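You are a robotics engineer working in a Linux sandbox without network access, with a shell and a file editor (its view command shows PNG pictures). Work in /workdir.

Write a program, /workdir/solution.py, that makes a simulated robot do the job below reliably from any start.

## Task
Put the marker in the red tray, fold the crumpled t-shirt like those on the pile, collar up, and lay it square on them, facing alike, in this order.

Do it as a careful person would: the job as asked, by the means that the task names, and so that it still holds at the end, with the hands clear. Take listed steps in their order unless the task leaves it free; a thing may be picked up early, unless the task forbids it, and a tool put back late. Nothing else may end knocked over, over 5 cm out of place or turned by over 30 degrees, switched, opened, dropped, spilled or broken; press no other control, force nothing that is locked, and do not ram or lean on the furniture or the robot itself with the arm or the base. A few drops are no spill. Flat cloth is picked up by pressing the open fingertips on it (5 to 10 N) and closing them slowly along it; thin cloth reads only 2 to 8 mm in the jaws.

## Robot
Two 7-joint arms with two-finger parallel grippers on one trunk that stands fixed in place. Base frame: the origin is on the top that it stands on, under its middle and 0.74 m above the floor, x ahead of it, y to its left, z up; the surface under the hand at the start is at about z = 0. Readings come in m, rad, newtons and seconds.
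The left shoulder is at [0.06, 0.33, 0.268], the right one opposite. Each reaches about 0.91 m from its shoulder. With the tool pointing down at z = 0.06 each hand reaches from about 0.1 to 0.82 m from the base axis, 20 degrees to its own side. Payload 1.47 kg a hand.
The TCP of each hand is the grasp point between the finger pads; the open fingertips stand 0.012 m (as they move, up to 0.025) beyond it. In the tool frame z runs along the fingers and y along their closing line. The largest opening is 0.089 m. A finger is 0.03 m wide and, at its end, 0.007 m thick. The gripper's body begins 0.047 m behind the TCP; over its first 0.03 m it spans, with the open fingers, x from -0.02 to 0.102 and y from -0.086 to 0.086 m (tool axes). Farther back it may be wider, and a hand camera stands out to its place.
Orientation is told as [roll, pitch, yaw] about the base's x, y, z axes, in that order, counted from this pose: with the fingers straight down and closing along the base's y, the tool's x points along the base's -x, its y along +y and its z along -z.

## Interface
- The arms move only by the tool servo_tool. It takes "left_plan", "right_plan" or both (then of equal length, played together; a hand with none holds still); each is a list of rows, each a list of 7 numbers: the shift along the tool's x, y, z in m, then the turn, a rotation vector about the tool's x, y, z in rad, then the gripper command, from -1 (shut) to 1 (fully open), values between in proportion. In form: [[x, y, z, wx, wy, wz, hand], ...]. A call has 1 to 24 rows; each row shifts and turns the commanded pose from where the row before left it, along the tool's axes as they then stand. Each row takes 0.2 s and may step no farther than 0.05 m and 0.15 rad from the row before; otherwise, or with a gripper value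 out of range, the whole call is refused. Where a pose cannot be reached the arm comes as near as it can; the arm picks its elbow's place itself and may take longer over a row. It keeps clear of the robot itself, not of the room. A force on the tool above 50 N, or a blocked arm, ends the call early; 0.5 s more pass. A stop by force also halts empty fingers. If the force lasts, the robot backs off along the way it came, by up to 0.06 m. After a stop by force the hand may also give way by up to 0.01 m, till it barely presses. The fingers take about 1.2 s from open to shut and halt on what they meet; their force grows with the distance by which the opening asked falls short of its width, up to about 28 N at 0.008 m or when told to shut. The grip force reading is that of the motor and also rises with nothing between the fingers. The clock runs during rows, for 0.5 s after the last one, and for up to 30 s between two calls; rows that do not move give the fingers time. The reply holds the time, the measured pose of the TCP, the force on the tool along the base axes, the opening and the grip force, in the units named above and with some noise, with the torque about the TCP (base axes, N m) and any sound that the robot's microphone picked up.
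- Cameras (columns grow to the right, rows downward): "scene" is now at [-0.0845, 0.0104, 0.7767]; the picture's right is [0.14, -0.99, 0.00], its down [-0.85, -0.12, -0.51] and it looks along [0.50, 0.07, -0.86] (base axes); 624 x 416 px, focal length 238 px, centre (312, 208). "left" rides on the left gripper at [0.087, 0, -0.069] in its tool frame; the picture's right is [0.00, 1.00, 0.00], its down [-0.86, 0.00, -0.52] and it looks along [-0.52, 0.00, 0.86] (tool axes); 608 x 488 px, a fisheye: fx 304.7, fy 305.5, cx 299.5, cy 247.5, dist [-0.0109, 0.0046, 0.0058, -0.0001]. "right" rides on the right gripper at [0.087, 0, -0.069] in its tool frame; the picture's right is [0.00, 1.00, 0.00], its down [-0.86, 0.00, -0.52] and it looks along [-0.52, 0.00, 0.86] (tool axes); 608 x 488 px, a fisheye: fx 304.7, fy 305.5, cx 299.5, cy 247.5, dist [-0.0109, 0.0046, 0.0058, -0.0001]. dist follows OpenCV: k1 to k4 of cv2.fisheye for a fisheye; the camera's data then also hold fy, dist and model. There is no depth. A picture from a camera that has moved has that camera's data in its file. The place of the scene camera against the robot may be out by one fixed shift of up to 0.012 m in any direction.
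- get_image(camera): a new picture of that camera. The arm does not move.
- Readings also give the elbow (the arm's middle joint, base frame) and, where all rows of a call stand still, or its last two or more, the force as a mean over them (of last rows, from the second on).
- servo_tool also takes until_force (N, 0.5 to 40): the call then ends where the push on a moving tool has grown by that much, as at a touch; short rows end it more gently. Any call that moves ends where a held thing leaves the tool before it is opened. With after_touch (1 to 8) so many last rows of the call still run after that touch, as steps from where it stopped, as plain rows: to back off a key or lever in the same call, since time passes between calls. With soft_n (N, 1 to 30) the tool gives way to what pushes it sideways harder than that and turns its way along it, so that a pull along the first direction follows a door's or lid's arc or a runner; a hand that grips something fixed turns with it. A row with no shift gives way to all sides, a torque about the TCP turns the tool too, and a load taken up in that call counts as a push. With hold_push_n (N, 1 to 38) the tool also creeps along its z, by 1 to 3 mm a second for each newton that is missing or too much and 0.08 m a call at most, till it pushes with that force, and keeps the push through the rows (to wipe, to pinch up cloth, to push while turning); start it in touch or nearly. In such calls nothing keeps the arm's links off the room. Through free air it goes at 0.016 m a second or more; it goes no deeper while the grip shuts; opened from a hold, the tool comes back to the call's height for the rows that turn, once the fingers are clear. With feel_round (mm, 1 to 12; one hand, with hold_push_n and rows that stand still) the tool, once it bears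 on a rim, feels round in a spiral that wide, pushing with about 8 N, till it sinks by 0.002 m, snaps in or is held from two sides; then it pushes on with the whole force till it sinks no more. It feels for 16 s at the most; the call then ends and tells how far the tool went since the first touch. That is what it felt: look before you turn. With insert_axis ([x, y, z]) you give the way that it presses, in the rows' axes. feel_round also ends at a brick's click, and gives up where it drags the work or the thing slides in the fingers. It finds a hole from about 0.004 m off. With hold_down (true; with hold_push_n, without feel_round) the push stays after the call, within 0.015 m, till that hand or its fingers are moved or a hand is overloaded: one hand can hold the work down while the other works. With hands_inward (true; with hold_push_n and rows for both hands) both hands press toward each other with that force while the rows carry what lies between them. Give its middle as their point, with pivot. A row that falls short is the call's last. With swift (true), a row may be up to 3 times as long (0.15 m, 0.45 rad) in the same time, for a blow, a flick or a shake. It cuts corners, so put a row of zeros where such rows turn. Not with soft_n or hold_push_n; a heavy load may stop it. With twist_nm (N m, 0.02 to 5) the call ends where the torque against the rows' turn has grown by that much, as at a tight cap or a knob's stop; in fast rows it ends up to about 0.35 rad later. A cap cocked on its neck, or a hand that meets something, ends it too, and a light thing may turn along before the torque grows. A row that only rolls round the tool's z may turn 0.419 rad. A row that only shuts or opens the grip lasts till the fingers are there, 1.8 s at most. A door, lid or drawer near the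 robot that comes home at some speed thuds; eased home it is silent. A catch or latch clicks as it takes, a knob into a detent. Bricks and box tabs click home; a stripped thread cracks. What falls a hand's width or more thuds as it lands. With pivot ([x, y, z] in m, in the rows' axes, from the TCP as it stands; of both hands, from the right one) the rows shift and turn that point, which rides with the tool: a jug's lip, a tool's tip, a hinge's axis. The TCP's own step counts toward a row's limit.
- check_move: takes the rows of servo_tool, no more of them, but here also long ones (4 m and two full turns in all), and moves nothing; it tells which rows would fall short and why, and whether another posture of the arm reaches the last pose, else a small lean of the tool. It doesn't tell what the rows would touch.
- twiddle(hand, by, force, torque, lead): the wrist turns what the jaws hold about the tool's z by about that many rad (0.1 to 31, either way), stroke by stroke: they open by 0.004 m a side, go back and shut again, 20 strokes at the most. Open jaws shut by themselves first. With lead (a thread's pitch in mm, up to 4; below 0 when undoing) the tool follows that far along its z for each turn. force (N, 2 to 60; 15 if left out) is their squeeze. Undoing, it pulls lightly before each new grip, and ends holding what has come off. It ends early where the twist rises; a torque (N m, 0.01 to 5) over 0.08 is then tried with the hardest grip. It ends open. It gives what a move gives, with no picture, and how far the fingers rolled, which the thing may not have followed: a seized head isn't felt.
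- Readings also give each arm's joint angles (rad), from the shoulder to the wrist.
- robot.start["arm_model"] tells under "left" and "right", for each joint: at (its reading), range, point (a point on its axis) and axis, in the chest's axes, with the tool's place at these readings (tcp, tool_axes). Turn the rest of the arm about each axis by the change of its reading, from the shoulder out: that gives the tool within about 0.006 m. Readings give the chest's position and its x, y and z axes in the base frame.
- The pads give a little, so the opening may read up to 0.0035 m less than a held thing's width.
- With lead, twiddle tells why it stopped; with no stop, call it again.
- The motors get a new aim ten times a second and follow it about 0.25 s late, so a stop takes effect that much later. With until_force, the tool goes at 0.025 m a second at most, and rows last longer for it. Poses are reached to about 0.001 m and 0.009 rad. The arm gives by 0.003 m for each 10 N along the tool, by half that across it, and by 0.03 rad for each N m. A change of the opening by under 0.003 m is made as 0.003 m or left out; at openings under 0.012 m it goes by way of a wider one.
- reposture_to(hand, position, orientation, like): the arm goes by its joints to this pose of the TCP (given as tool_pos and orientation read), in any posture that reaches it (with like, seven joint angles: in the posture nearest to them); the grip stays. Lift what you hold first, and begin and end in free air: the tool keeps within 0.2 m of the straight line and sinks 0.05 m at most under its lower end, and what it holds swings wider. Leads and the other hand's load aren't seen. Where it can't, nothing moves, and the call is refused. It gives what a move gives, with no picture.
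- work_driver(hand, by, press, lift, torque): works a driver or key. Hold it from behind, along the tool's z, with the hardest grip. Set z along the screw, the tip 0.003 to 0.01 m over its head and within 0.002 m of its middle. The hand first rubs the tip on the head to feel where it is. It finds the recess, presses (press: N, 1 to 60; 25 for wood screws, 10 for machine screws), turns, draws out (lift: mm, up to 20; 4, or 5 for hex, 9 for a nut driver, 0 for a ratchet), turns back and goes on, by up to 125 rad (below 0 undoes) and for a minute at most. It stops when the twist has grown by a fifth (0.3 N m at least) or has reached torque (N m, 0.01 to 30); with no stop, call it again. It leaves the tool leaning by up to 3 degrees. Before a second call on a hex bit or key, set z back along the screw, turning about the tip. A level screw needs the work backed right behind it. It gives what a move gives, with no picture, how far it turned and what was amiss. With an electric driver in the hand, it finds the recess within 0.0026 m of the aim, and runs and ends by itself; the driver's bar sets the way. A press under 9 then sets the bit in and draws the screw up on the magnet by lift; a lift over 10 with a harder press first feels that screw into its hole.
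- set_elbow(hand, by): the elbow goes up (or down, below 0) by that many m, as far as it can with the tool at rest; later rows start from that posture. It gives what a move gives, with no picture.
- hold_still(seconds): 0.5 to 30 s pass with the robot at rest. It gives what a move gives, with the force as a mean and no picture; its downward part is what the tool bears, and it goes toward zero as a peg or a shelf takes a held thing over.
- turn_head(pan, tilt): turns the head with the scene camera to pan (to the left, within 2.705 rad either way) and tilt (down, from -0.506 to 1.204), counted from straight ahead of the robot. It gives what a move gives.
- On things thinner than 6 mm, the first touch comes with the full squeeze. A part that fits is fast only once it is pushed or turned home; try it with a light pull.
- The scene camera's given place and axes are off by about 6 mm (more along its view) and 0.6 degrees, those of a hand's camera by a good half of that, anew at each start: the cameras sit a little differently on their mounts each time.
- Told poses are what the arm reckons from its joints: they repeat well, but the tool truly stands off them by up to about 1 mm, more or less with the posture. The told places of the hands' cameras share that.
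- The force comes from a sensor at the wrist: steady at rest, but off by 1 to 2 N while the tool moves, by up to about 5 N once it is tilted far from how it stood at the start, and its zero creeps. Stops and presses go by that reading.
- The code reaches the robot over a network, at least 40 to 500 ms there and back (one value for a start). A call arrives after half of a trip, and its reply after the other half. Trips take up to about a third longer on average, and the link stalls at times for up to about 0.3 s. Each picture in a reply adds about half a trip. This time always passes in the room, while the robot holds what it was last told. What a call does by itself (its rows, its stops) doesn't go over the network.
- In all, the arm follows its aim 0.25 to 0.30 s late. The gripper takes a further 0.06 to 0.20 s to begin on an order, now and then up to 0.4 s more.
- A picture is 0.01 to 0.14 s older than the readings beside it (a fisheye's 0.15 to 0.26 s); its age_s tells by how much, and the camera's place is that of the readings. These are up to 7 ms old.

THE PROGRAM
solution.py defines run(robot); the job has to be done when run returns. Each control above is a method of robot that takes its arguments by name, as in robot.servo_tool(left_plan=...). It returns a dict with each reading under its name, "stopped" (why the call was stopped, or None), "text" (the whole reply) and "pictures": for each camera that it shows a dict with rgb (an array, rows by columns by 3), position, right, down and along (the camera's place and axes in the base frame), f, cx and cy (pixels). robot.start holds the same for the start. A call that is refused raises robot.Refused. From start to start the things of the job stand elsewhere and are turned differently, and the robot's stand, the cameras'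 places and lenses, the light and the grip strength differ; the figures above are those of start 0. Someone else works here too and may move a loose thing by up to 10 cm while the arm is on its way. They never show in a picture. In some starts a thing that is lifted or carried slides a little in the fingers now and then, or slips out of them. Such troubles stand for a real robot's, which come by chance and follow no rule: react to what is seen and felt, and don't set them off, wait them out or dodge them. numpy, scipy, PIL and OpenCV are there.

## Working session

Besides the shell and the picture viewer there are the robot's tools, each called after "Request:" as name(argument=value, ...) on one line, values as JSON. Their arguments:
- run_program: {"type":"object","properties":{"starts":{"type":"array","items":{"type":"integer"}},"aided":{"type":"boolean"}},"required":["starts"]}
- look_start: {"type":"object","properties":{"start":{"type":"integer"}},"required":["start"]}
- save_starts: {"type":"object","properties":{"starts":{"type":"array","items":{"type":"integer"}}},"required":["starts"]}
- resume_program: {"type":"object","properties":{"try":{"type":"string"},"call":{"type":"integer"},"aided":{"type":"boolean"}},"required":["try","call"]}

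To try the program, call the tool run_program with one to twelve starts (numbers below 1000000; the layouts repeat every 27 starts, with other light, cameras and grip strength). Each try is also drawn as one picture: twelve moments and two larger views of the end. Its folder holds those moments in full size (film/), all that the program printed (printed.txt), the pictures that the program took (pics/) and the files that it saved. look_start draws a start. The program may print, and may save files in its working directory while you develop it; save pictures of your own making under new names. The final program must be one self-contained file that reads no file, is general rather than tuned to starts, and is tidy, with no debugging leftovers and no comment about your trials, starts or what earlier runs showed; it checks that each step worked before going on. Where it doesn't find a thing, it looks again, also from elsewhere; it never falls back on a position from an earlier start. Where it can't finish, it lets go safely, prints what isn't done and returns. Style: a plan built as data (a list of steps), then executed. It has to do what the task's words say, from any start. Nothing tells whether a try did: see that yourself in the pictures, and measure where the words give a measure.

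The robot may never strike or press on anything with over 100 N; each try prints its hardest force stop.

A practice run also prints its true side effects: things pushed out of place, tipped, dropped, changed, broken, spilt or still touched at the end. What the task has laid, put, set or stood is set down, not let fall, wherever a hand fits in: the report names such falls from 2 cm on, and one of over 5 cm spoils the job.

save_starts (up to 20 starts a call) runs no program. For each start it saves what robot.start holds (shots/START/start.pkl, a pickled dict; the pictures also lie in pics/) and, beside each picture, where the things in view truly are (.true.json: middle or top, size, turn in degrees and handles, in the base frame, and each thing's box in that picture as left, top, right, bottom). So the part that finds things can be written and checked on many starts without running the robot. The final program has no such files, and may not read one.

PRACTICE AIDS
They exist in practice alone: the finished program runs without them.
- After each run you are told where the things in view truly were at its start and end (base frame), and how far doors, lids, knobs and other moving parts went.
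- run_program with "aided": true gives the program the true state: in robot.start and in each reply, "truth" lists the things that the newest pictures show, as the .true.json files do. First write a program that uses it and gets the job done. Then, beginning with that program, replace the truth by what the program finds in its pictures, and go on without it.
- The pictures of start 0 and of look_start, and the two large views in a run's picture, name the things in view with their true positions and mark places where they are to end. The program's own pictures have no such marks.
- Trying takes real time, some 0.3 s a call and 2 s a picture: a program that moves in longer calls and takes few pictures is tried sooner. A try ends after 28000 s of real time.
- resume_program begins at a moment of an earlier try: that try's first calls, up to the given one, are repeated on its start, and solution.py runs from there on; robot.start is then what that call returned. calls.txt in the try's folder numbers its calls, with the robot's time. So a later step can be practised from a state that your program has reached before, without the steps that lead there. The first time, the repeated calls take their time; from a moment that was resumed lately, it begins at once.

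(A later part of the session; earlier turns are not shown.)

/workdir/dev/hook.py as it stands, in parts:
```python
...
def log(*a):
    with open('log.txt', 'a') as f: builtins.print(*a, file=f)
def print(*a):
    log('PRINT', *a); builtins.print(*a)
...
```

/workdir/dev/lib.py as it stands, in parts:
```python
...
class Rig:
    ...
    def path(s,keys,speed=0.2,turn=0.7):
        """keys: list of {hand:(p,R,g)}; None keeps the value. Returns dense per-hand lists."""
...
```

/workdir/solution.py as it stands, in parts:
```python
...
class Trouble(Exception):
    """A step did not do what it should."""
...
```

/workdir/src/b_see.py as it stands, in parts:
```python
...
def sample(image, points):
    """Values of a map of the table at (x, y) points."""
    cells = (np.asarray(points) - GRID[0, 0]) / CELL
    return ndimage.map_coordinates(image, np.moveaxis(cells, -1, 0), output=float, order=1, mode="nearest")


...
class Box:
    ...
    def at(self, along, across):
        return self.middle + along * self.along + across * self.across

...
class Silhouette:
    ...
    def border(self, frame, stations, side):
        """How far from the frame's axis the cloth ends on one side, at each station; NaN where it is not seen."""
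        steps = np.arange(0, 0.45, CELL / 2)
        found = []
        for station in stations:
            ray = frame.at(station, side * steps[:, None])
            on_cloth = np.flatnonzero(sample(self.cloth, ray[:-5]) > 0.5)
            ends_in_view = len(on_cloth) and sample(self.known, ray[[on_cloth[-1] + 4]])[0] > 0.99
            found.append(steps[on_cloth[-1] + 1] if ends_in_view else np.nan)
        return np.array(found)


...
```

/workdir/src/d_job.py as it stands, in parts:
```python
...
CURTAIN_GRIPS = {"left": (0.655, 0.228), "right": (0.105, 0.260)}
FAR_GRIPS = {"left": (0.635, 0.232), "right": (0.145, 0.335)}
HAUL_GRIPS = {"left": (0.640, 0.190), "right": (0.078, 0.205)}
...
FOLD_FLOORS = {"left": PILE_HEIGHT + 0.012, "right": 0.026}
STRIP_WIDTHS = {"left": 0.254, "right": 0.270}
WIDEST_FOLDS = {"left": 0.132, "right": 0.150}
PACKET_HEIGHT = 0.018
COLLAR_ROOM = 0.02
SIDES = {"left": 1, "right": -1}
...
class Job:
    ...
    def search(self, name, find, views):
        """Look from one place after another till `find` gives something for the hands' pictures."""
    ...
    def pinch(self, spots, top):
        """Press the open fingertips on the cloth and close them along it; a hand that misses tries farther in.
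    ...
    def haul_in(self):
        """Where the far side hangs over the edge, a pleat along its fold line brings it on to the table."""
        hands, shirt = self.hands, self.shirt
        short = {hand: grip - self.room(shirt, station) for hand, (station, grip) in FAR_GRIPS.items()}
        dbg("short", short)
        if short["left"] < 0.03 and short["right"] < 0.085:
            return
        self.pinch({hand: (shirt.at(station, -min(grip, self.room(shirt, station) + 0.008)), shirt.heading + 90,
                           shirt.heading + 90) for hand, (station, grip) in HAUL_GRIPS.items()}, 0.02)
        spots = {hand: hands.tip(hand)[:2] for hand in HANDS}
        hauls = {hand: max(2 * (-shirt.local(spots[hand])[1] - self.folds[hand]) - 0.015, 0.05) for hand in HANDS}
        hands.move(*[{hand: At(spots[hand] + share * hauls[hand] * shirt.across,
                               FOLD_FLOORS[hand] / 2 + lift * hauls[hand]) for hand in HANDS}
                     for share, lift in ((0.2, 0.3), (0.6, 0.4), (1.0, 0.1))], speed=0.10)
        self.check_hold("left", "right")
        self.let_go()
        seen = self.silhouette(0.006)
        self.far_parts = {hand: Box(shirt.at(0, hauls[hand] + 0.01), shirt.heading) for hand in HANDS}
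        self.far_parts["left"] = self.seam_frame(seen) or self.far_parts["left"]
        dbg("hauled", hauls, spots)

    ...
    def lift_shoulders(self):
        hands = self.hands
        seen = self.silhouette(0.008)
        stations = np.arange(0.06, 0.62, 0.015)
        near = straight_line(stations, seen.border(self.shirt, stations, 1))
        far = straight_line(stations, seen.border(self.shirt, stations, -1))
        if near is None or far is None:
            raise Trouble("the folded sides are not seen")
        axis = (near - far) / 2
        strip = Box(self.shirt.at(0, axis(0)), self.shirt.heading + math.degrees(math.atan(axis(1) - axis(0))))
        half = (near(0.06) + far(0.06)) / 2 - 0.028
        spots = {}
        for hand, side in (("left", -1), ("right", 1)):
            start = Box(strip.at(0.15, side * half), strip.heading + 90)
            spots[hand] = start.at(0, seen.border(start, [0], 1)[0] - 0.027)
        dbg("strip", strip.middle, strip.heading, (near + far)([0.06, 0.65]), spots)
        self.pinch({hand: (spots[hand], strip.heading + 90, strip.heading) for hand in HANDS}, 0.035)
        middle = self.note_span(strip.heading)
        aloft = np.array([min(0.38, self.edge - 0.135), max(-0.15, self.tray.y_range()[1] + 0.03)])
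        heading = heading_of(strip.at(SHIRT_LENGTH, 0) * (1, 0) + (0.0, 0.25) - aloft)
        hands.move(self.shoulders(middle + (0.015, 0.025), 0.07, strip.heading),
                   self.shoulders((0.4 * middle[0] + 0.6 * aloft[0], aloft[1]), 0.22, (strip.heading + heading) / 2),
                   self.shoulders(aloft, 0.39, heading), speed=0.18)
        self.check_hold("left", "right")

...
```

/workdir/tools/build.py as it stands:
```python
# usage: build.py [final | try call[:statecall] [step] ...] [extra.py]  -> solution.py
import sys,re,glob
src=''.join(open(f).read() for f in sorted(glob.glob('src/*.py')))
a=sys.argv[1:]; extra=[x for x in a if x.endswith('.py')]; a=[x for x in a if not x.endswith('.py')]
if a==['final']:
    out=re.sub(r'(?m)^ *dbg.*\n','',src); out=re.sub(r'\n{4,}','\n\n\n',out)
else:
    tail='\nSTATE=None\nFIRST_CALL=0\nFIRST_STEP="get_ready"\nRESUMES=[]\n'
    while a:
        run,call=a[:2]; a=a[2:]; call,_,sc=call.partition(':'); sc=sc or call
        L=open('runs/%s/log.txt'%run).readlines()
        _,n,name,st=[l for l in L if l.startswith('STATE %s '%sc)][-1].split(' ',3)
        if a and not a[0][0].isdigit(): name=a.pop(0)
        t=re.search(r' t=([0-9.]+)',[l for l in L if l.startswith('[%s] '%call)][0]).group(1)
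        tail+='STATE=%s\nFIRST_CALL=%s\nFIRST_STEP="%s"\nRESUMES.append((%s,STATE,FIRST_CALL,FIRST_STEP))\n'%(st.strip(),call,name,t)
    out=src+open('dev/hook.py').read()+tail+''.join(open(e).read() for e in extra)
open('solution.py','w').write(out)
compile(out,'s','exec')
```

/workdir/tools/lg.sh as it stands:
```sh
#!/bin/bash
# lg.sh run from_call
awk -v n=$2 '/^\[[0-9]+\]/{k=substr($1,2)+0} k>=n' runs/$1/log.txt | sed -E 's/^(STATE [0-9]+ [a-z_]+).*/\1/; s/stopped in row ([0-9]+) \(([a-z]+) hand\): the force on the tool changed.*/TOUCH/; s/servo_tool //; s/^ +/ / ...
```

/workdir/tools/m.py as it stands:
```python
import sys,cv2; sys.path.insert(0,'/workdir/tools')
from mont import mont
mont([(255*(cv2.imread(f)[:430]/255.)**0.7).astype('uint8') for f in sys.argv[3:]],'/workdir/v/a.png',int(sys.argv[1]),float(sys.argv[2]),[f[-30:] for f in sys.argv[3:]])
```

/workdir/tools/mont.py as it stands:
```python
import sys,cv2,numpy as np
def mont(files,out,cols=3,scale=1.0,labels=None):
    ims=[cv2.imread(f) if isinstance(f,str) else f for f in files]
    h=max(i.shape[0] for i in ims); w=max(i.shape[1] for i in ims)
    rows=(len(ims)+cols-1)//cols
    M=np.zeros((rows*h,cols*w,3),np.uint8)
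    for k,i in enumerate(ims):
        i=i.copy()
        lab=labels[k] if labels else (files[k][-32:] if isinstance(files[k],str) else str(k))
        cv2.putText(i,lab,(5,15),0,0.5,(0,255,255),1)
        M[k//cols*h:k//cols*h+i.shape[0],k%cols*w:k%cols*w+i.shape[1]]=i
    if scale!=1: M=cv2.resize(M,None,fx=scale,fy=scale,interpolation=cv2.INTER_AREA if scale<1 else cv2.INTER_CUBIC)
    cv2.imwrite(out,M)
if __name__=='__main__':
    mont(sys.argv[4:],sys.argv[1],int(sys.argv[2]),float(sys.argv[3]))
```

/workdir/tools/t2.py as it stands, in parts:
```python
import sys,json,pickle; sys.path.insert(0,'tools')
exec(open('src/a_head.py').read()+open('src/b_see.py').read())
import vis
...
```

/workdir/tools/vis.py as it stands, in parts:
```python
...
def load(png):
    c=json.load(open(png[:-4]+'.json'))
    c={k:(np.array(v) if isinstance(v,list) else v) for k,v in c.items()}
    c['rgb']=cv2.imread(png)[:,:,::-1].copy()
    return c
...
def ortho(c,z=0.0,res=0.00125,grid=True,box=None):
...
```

View /workdir/v/m2.png

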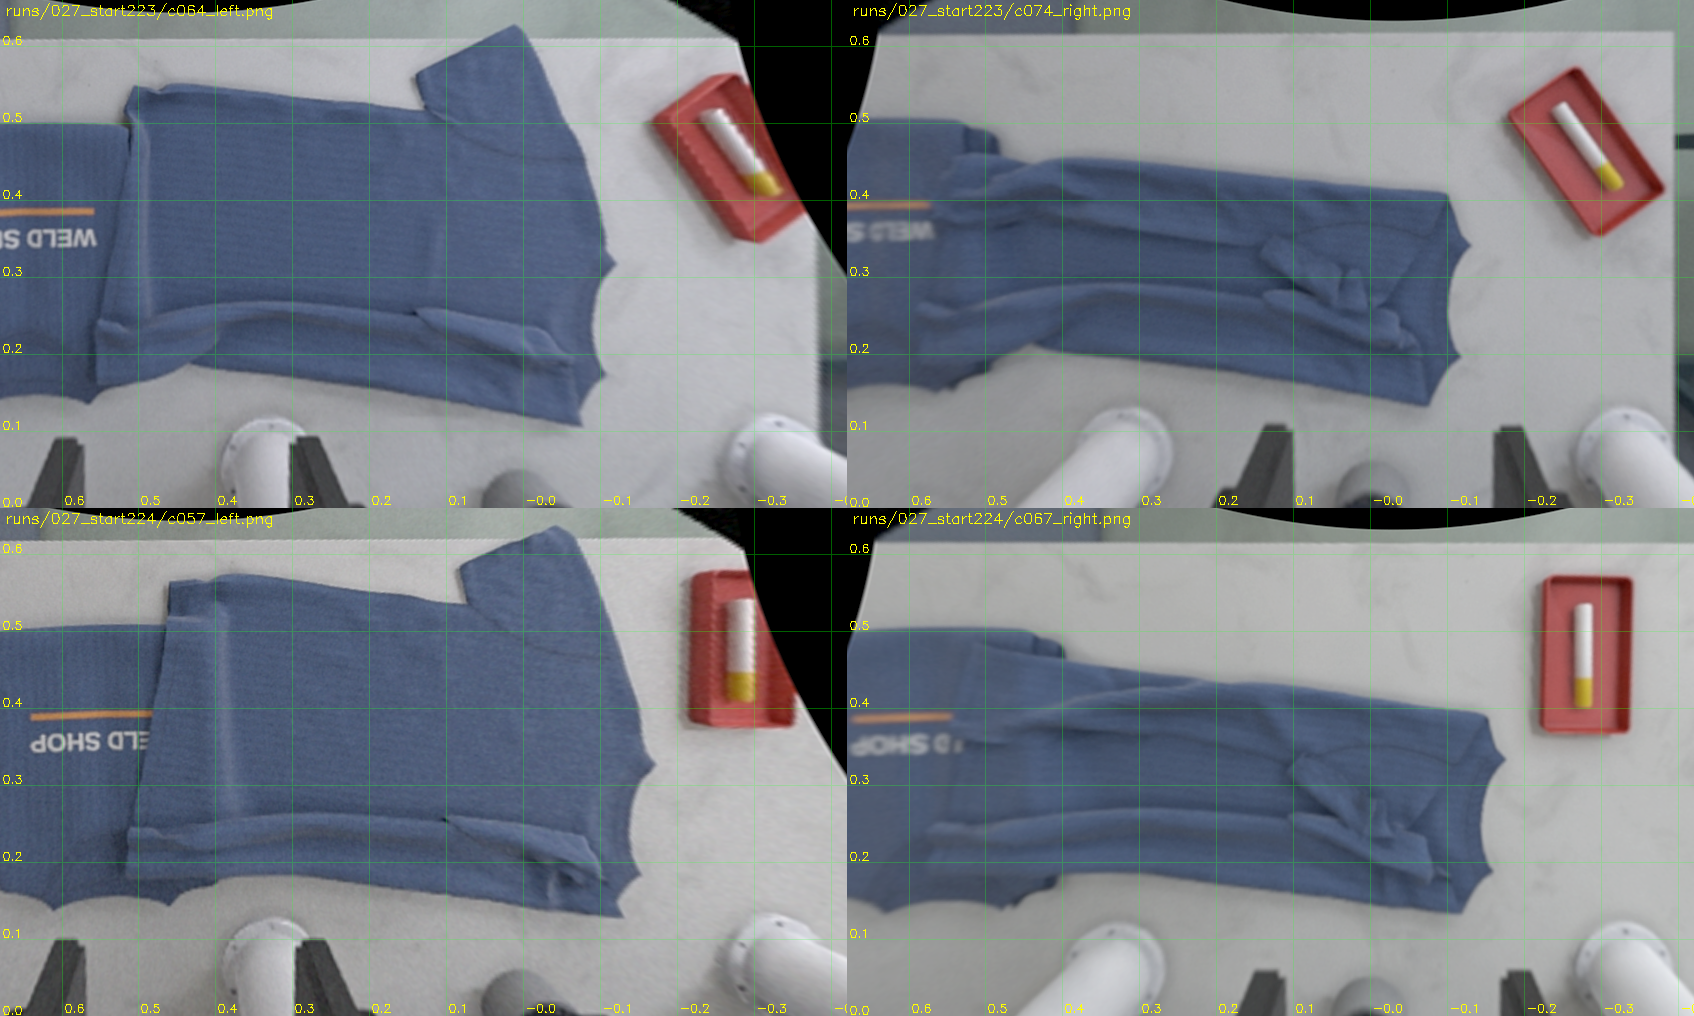

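View /workdir/v/m1.png

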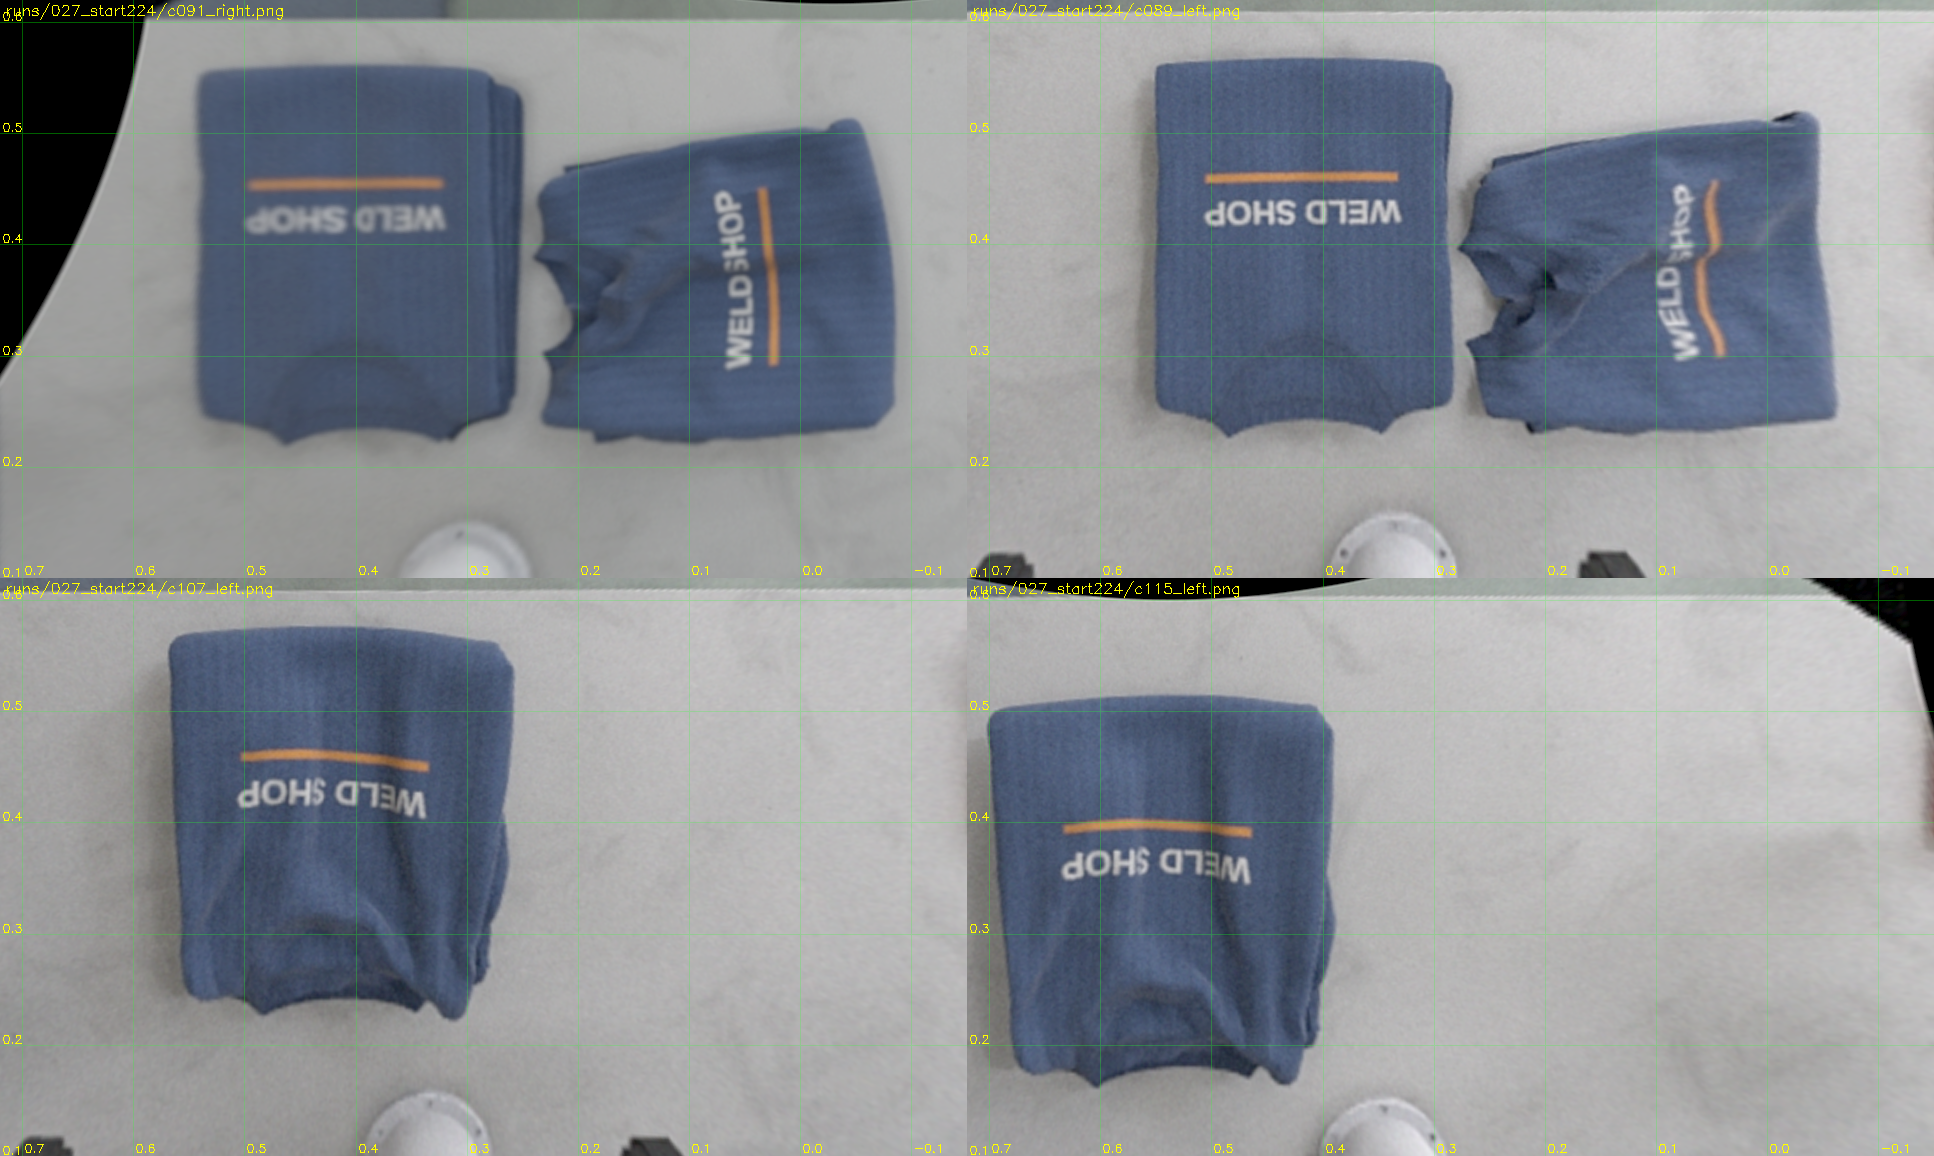

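```bash
cd /workdir; S=runs/027_start224; tools/lg.sh 027_start224 66 | awk '/STATE 81/{exit} {print}' | grep -v TRUTH | cut -c1-140; python3 - <<'E'
import cv2,numpy as np,sys
sys.path.insert(0,'tools')
from mont import mont
S='runs/027_start224/'
def br(i): return (255*(i/255.)**0.6).astype('uint8')
a=cv2.resize(cv2.imread(S+'c077_scene.png')[90:260,200:460],None,fx=2.3,fy=2.3,interpolation=cv2.INTER_CUBIC)
b=cv2.resize(cv2.imread(S+'c073_scene.png')[30:200,200:460],None,fx=2.3,fy=2.3,interpolation=cv2.INTER_CUBIC)
ims=[br(x) for x in (b,a,cv2.imread(S+'c074_left.png'),cv2.imread(S+'c075_right.png'),cv2.imread(S+'c080_left.png'),cv2.imread(S+'c081_right.png'))]
ims=[cv2.copyMakeBorder(i,0,488-i.shape[0],0,608-i.shape[1],cv2.BORDER_CONSTANT) for i in ims]
mont(ims,'v/a.png',3,1)
E
```

```text
[66] pic c066_left 0.176
[67] pic c067_right 0.207
PRINT strip [ 0.2577 -0.1656] 82.30357903381056 [0.2632 0.2619] {'left': array([ 0.367,-0.131]),'right': array([ 0.1616,-0.1032])}
[68] rows=18 t=133.6 real=638 
 l [0.3667,-0.1313,0.0599] [0.0,0.0,172.0] F [0.1,0.1,0.1] w 0.0408 E 0.146
 r [0.1624,-0.1031,0.0599] [1.0,-1.0,173.0] F [0.2,-0.4,0.2] w 0.0408 E 0.0069
[69] rows=3 t=136.1 real=645 TOUCH
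 l [0.3685,-0.1325,0.0282] [-0.0,0.0,172.0] F [-0.2,-0.2,2.6] w 0.0401 E 0.1539
[70] rows=3 t=138.5 real=659 TOUCH
 r [0.1622,-0.1035,0.029] [1.0,-0.0,173.0] F [-0.1,-0.8,2.7] w 0.0394 E 0.032
[71] rows=2 t=144.9 real=711 
 l [0.369,-0.1322,0.0295] [0.0,1.0,172.0] F [-0.2,0.4,4.1] w 0.0044 E 0.1531
 r [0.1622,-0.102,0.0297] [1.0,-0.0,173.0] F [0.5,0.8,4.8] w 0.0031 E 0.032
[72] rows=13 t=149.2 real=742 
 l [0.4811,-0.1357,0.4136] [12.0,9.0,-174.0] F [0.1,0.2,-0.5] w 0.0031 E 0.2101
 r [0.2798,-0.1543,0.4138] [8.0,-11.0,-176.0] F [0.2,-0.9,-1.2] w 0.0027 E 0.013
STATE 72 fold_in_half
[73] pic c073_scene 0.017
[74] pic c074_left 0.162
[75] pic c075_right 0.189
PRINT hem [0.3421 0.2083] 97.11933875848212 1.0
[76] rows=18 t=154.7 real=780 
 l [0.4473,0.2132,0.0595] [0.0,0.0,-173.0] F [0.0,-0.4,0.1] w 0.0031 E 0.1432
 r [0.2387,0.1881,0.0589] [0.0,-0.0,-173.0] F [0.0,-0.9,0.4] w 0.0031 E 0.1462
[77] pic c077_scene 0.029
PRINT ease -0.030797936689757235
PRINT ease -0.030797936689757235
[78] rows=1 t=157.0 real=796 
 l [0.4472,0.2131,0.0596] [0.0,0.0,-173.0] F [0.1,0.0,0.1] w 0.0496 E 0.143
 r [0.2381,0.1876,0.0588] [0.0,-0.0,-173.0] F [0.1,0.0,0.3] w 0.05 E 0.1451
[79] rows=15 t=162.0 real=820 
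 l [0.3973,0.4408,0.4434] [0.0,2.0,-180.0] F [0.1,-0.2,-0.1] w 0.0496 E 0.0059
 r [0.3792,-0.0285,0.4429] [0.0,3.0,-180.0] F [0.1,-0.6,0.2] w 0.05 E 0.0769
STATE 79 measure_packet
[80] pic c080_left 0.192
[81] pic c081_right 0.209
PRINT ends [0.159 0.163 0.166 0.167 0.173 0.181 0.175 0.169 0.163 0.159 0.155 0.144 0.151 0.157 0.172 0.183 0.179 0.179 0.178 0.177 0.176 0.
PRINT packet [0.3501 0.0859] -83.49452110462722 0.34299999999999997 0.2885
PRINT print [0.3653 0.0308] -85.58523689222022 0.16769742816641212 [-0.0561 -0.0108]
```

View /workdir/v/a.png

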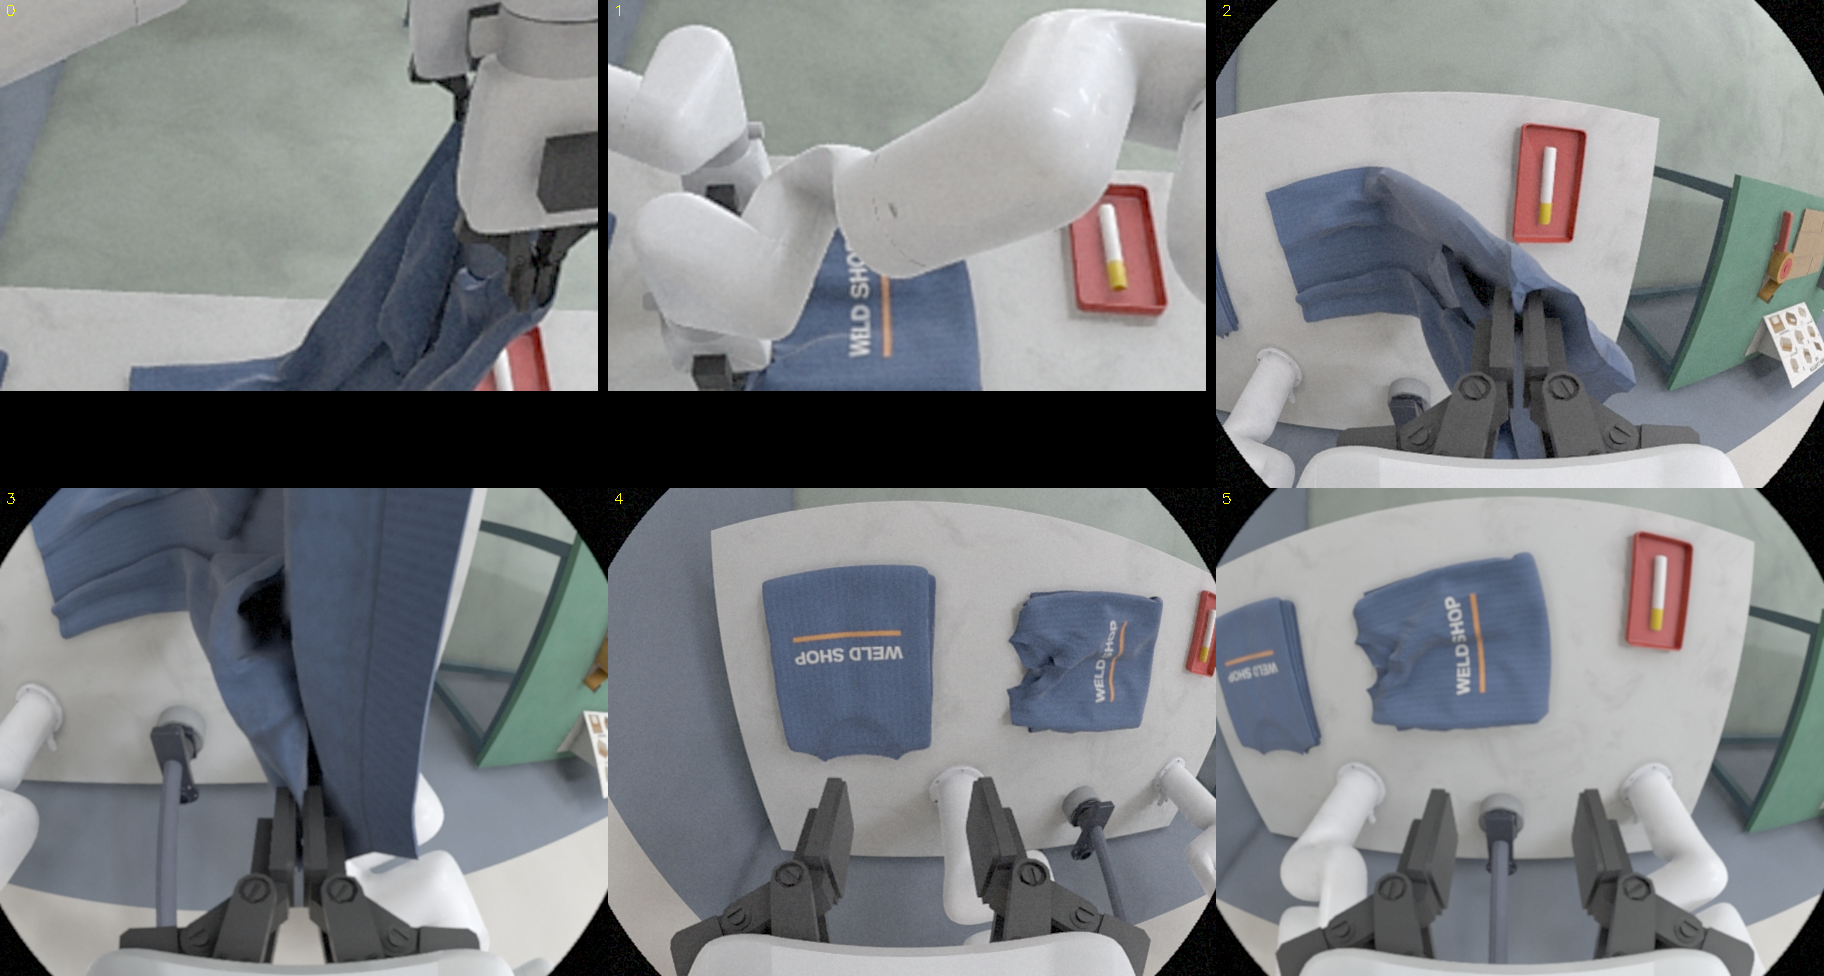

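```bash
cd /workdir; for r in $(ls runs); do f=runs/$r/log.txt; [ -f $f ] || continue; grep -q "STATE [0-9]* lift_shoulders" $f || continue; echo "== $r $(grep -o 'start, \[0\], 1)\[0\] - [0-9.]*' runs/$r/solution.py) $(grep -o 'far(0.06)) / 2 - [0-9.]*' runs/$r/solution.py)"; awk '/^STATE [0-9]+ lift_shoulders/{p=1;next} /^STATE/{p=0} p' $f | grep -E "^ +[lr] " | grep -oE "^ +[lr]| w [0-9.]+" | paste - - | tr -s ' \t' ' ' | tail -4 | tr '\n' ' '; echo; grep "PRINT packet" $f; done
```

```text
== 010_start14 start, [0], 1)[0] - 0.022 far(0.06)) / 2 - 0.028
 l w 0.006  r w 0.0041  l w 0.0056  r w 0.0041 
== 010_start6 start, [0], 1)[0] - 0.022 far(0.06)) / 2 - 0.028

== 014_start14 start, [0], 1)[0] - 0.022 far(0.06)) / 2 - 0.028
 l w 0.0028  r w 0.0041  l w 0.0024  r w 0.0032 
PRINT packet [0.3831 0.1377] -48.87365313375854 0.3462 0.3154166666666666
== 017_start14 start, [0], 1)[0] - 0.022 far(0.06)) / 2 - 0.028
 l w 0.0024  r w 0.0032  l w 0.0024  r w 0.0028 
PRINT packet [0.3877 0.1524] -49.81695130479051 0.3526 0.2846
== 018_start14 start, [0], 1)[0] - 0.017 far(0.06)) / 2 - 0.028
 l w 0.0407  r w 0.04  l w 0.0032  r w 0.0 
== 019_start4 start, [0], 1)[0] - 0.027 far(0.06)) / 2 - 0.028
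 l w 0.0036  r w 0.0029  l w 0.0032  r w 0.0029 
== 020_start14 start, [0], 1)[0] - 0.027 far(0.06)) / 2 - 0.028
 l w 0.0028  r w 0.0036  l w 0.0024  r w 0.0032 
PRINT packet [0.337  0.0154] -79.01148802125414 0.3468 0.27215686274509804
== 020_start6 start, [0], 1)[0] - 0.027 far(0.06)) / 2 - 0.028
 l w 0.0048  r w 0.0029  l w 0.0036  r w 0.0029 
PRINT packet [0.3482 0.1087] -78.97852787899988 0.34640000000000004 0.2770454545454546
== 024_start34 start, [0], 1)[0] - 0.027 far(0.06)) / 2 - 0.028
 l w 0.0037  r w 0.0032  l w 0.0032  r w 0.0028 
PRINT packet [0.3079 0.1412] -88.90227661810042 0.3632 0.2749142857142858
== 024_start47 start, [0], 1)[0] - 0.027 far(0.06)) / 2 - 0.028
 l w 0.0045  r w 0.0029  l w 0.0019  r w 0.0026 
PRINT packet [0.3234 0.1254] -86.1790974814626 0.36740000000000006 0.27925
== 025_start31 start, [0], 1)[0] - 0.027 far(0.06)) / 2 - 0.028
 l w 0.0068  r w 0.0028  l w 0.0044  r w 0.0028 
PRINT packet [0.3132 0.0865] -80.99738242573353 0.3638 0.27749999999999997
== 025_start42 start, [0], 1)[0] - 0.027 far(0.06)) / 2 - 0.028
 l w 0.0065  r w 0.0029  l w 0.0047  r w 0.0029 
PRINT packet [0.3463 0.0715] -78.68061281368671 0.3532 0.28190476190476194
== 027_start223 start, [0], 1)[0] - 0.027 far(0.06)) / 2 - 0.028
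 l w 0.0382  r w 0.041  l w 0.0382  r w 0.041 
== 027_start224 start, [0], 1)[0] - 0.027 far(0.06)) / 2 - 0.028
 l w 0.0044  r w 0.0031  l w 0.0031  r w 0.0027 
PRINT packet [0.3501 0.0859] -83.49452110462722 0.34299999999999997 0.2885
```

```bash
cd /workdir; python3 - <<'E'
import sys,re,glob,os; sys.path.insert(0,'tools')
from vis import *
def br(i): return np.clip(255*(i/255.)**0.7,0,255).astype(np.uint8)
ims=[];lab=[]
for r in sorted(os.listdir('runs')):
    f='runs/%s/log.txt'%r
    if not os.path.exists(f) or r<'019': continue
    t=open(f).read()
    m=re.search(r'STATE (\d+) lift_shoulders',t); k=re.search(r'STATE (\d+) measure_packet',t)
    if not (m and k): continue
    a=sorted(x for x in glob.glob('runs/%s/c*_right.png'%r) if int(x[-13:-10])>int(m.group(1)))[0]
    b=sorted(x for x in glob.glob('runs/%s/c*_right.png'%r) if int(x[-13:-10])>int(k.group(1)))[0]
    ims+=[br(ortho(load(a),0.005,res=0.001,box=[0.08,0.44,-0.22,0.16])),br(ortho(load(b),0.015,res=0.001,box=[0.16,0.52,-0.1,0.28]))]; lab+=[r,r]
print(len(ims)); mont(ims,'v/m1.png',4,1,labels=lab)
E
```

```text
14
```

View /workdir/v/m1.png

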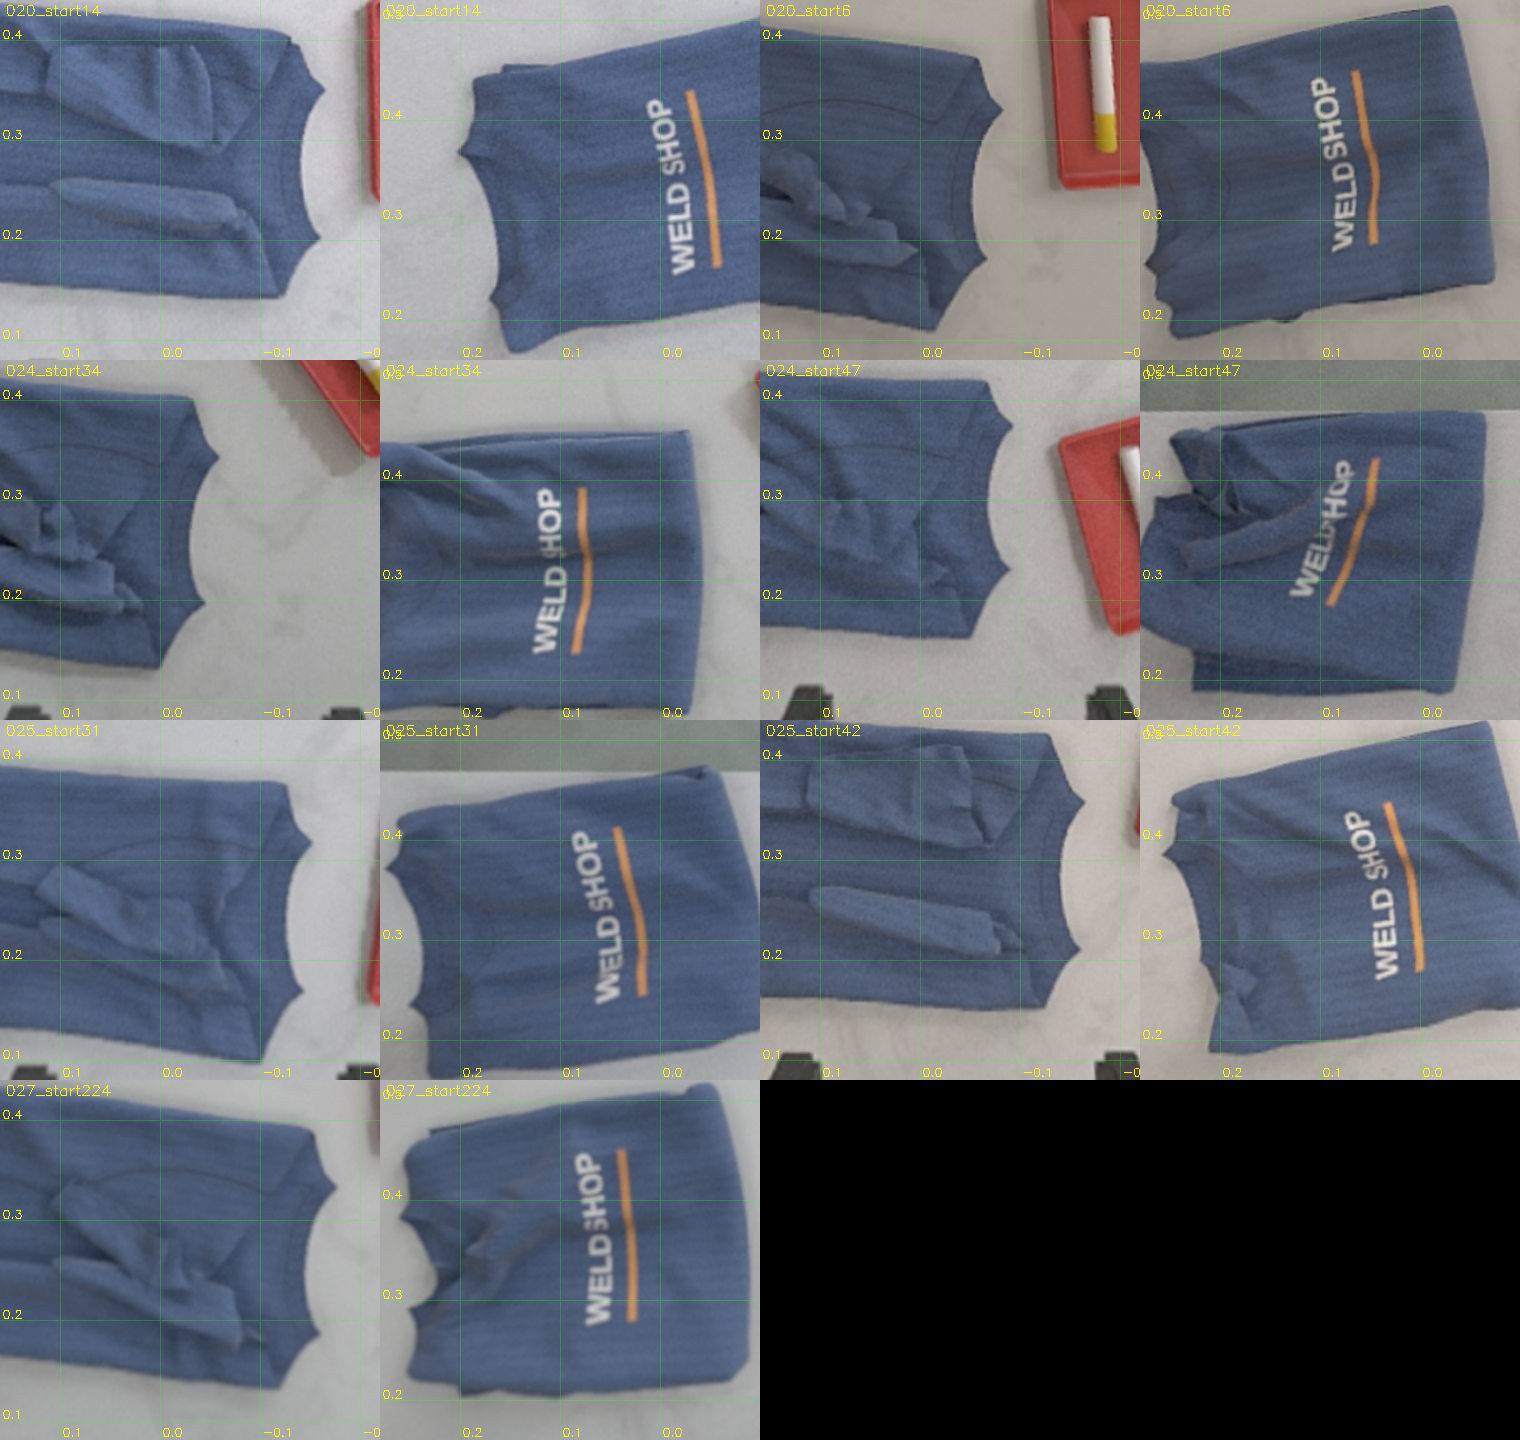

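```bash
cd /workdir; python3 - <<'E'
s=open('src/b_see.py').read()
a='''            on_cloth = np.flatnonzero(sample(self.cloth, ray[:-5]) > 0.5)
'''
b='''            well_clear = (sample(self.depth, ray) < -0.01) & (sample(self.known, ray) > 0.99)
            on_cloth = np.flatnonzero(((sample(self.cloth, ray) > 0.5) & (np.cumsum(well_clear) == 0))[:-5])
'''
assert a in s; open('src/b_see.py','w').write(s.replace(a,b))
s=open('src/d_job.py').read()
def rep(a,b):
    global s
    assert s.count(a)==1,(s.count(a),a); s=s.replace(a,b)
rep("/ 2 - 0.028\n        spots = {}","/ 2 - SHOULDER_GRIP[0]\n        spots = {}")
rep("[0], 1)[0] - 0.027)","[0], 1)[0] - SHOULDER_GRIP[1])")
rep('''        self.pinch({hand: (spots[hand], strip.heading + 90''','''        if not np.isfinite(list(spots.values())).all():
            raise Trouble("the shoulders are not seen")
        self.pinch({hand: (spots[hand], strip.heading + 90''')
rep('PACKET_HEIGHT = 0.018\n','SHOULDER_GRIP = (0.036, 0.033)\nPACKET_HEIGHT = 0.018\n')
rep('STRIP_WIDTHS = {"left": 0.254, "right": 0.270}','STRIP_WIDTHS = {"left": 0.246, "right": 0.262}')
rep('"right": (0.145, 0.335)}','"right": (0.145, 0.280)}')
rep('short["right"] < 0.085','short["right"] < 0.03')
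rep('''        if short["left"] < 0.03 and short["right"] < 0.03:''','''        if max(short.values()) < 0.03:''')
open('src/d_job.py','w').write(s)
open('dev/upto.py','w').write('''
TIDY_UP=[]
PLAN=PLAN[:[s.action.__name__ for s in PLAN].index("fetch_pile")]
''')
E
grep "PRINT short" runs/02[0457]*/log.txt; python3 - <<'E'
import sys; sys.path.insert(0,'/workdir/tools')
import os; os.chdir('/workdir'); os.system('python3 tools/build.py')
import vis, numpy as np
G={}; exec(open('solution.py').read(),G)
R='runs/027_start223/'; st=eval([l for l in open(R+'log.txt') if l.startswith('STATE 72')][0].split(' ',3)[3])[0]; st=G['unplain'](st)
seen=G['Silhouette']([vis.load(R+'c073_left.png'),vis.load(R+'c074_right.png')],st['edge'],st['pile'],0.008)
strip=G['Box']((0.2724,-0.1222),84.68)
for side in (-1,1):
    start=G['Box'](strip.at(0.15,side*0.1),strip.heading+90); print(seen.border(start,[0,0.01],1))
print(seen.border(strip,np.arange(0.06,0.62,0.04),1),seen.border(strip,np.arange(0.06,0.62,0.04),-1))
E
python3 tools/build.py 027_start224 65 dev/upto.py; sed -n 63,67p runs/027_start224/calls.txt
```

```text
runs/020_start14/log.txt:PRINT short {'left': np.float64(-0.0024949407712644978), 'right': np.float64(0.06331797789877586)}
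runs/020_start6/log.txt:PRINT short {'left': np.float64(-0.03378127862547356), 'right': np.float64(0.0006619559005282549)}
runs/024_start34/log.txt:PRINT short {'left': np.float64(-0.02861363236062378), 'right': np.float64(0.018182440130122268)}
runs/024_start47/log.txt:PRINT short {'left': np.float64(0.07282380484533577), 'right': np.float64(0.154434140558122)}
runs/025_start31/log.txt:PRINT short {'left': np.float64(0.07365516890137488), 'right': np.float64(0.14448674857283797)}
runs/025_start42/log.txt:PRINT short {'left': np.float64(-0.0033437236637580137), 'right': np.float64(0.07150271041883882)}
runs/027_start223/log.txt:PRINT short {'left': np.float64(-0.03714567126850257), 'right': np.float64(0.018573739365807973)}
runs/027_start224/log.txt:PRINT short {'left': np.float64(-0.026403567471479344), 'right': np.float64(0.004268645826682627)}
[0.13  0.133]
[0.132 0.127]
[0.142 0.138 0.135 0.131 0.127 0.125 0.122 0.132 0.132 0.129 0.129 0.131 0.129   nan   nan] [0.134 0.133 0.133 0.133 0.135 0.134 0.136 0.136 0.129 0.131 0.131 0.129 0.126 0.112   nan]
63 121.8 s servo_tool
64 123.6 s servo_tool
65 128.3 s servo_tool
66 128.6 s get_image
67 128.9 s get_image
```

Request:
resume_program(try="027_start224", call=65)

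```text
start 224: the program ran to its end; ended at 162 s after 16 calls; force stops 0; side effects: none; picture: runs/028_start224/film.png
truly, at the start (base frame, m): marker middle [0.555, 0.329, 0.01], turned 90.0 degrees; red tray top [0.474, -0.277, 0.004], turned 89.0 degrees; blue work t-shirt middle [0.402, 0.104, 0.02], its own corners (two of the hem, then the upper outer ends) [[0.478, -0.149, 0.01], [0.417, 0.045, 0.001], [0.383, 0.145, 0.02], [0.412, -0.161, 0.006]], the middle of its top edge [0.374, 0.058, 0.002], 25% lying open; red tray middle [0.474, -0.277, 0.013], turned 89.0 degrees; folded blue t-shirt middle [0.327, 0.539, 0.029], turned 91.0 degrees; folded blue t-shirt middle [0.321, 0.533, 0.01], turned 89.0 degrees
truly, at the end (base frame, m): marker middle [0.472, -0.275, 0.014], turned -180.0 degrees; red tray top [0.474, -0.277, 0.004], turned 89.0 degrees; blue work t-shirt middle [0.356, 0.074, 0.015], its own corners (two of the hem, then the upper outer ends) [[0.263, 0.203, 0.007], [0.368, 0.208, 0.011], [0.429, 0.116, 0.009], [0.306, 0.092, 0.027]], the middle of its top edge [0.352, 0.252, 0.004], 28% lying open; folded blue t-shirt middle [0.326, 0.539, 0.029], turned 91.0 degrees
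Done: the marker is in the tray, and the shirt lies folded on the pile.
```

```bash
cd /workdir; R=$(ls runs | tail -1); tools/lg.sh $R 66 | grep -v TRUTH | cut -c1-140; python3 tools/m.py 2 1 runs/$R/c07[45]*.png runs/$R/c08*.png
```

```text
[66] pic c066_left 0.176
[67] pic c067_right 0.193
PRINT strip [ 0.2579 -0.1657] 82.25522715211507 [0.2654 0.2641] {'left': array([ 0.3607,-0.1272]),'right': array([ 0.169 ,-0.1011])}
[68] rows=17 t=133.4 real=7 
 l [0.3602,-0.1277,0.0603] [0.0,-0.0,172.0] F [-0.1,0.0,0.0] w 0.0408 E 0.1431
 r [0.1688,-0.1008,0.0605] [0.0,0.0,172.0] F [-0.1,-0.6,0.1] w 0.0405 E 0.007
[69] rows=3 t=135.9 real=16 TOUCH
 l [0.3607,-0.1281,0.0283] [-0.0,0.0,172.0] F [0.0,-0.6,2.0] w 0.0401 E 0.1509
[70] rows=3 t=138.4 real=35 TOUCH
 r [0.1691,-0.1003,0.0299] [0.0,0.0,172.0] F [0.6,-0.2,2.0] w 0.0394 E 0.0319
[71] rows=2 t=144.7 real=95 
 l [0.3611,-0.1283,0.0289] [-0.0,0.0,172.0] F [-0.3,1.0,4.1] w 0.0054 E 0.1501
 r [0.1694,-0.0998,0.0298] [0.0,0.0,173.0] F [-0.9,0.2,5.4] w 0.0024 E 0.0329
[72] rows=13 t=149.3 real=137 
 l [0.4741,-0.1378,0.4135] [11.0,8.0,-175.0] F [0.1,0.0,0.1] w 0.0027 E 0.2371
 r [0.2879,-0.1545,0.4128] [7.0,-10.0,-176.0] F [0.2,-0.5,-0.8] w 0.0024 E 0.0139
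STATE 72 fold_in_half
[73] pic c073_scene 0.013
[74] pic c074_left 0.185
[75] pic c075_right 0.179
PRINT hem [0.3411 0.2078] 97.50337011933198 1.0
[76] rows=18 t=154.9 real=182 
 l [0.4401,0.2117,0.0593] [0.0,0.0,-173.0] F [-0.1,-0.3,0.1] w 0.0027 E 0.1821
 r [0.2456,0.1872,0.0584] [0.0,-1.0,-173.0] F [0.1,-0.8,-0.1] w 0.0024 E 0.147
[77] pic c077_scene 0.029
PRINT ease 0.06824280443404485
PRINT ease 0.06824280443404485
[78] rows=1 t=157.1 real=200 
 l [0.4404,0.2119,0.0597] [0.0,0.0,-173.0] F [0.1,-0.1,0.0] w 0.05 E 0.1808
 r [0.2453,0.1869,0.0586] [0.0,-1.0,-173.0] F [0.0,-0.1,0.0] w 0.0496 E 0.1469
[79] rows=15 t=160.8 real=219 
 l [0.3987,0.44,0.4444] [0.0,2.0,180.0] F [0.3,0.0,0.0] w 0.05 E 0.0399
 r [0.3808,-0.0313,0.4432] [-0.0,3.0,180.0] F [0.0,-0.9,-0.2] w 0.0496 E 0.0759
STATE 79 measure_packet
[80] pic c080_left 0.174
[81] pic c081_right 0.191
PRINT ends [0.169 0.174 0.181 0.192 0.188 0.184 0.181 0.178 0.175 0.174 0.175 0.178 0.179 0.182 0.189 0.195 0.203 0.197 0.191 0.188 0.187 0.
PRINT packet [0.3543 0.0952] -84.31405924740832 0.35540000000000005 0.27575
PRINT print [0.3615 0.0381] -87.28108134613836 0.16704727001832823 [-0.0574 -0.0045]
PRINT Done: the marker is in the tray,and the shirt lies folded on the pile.
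```

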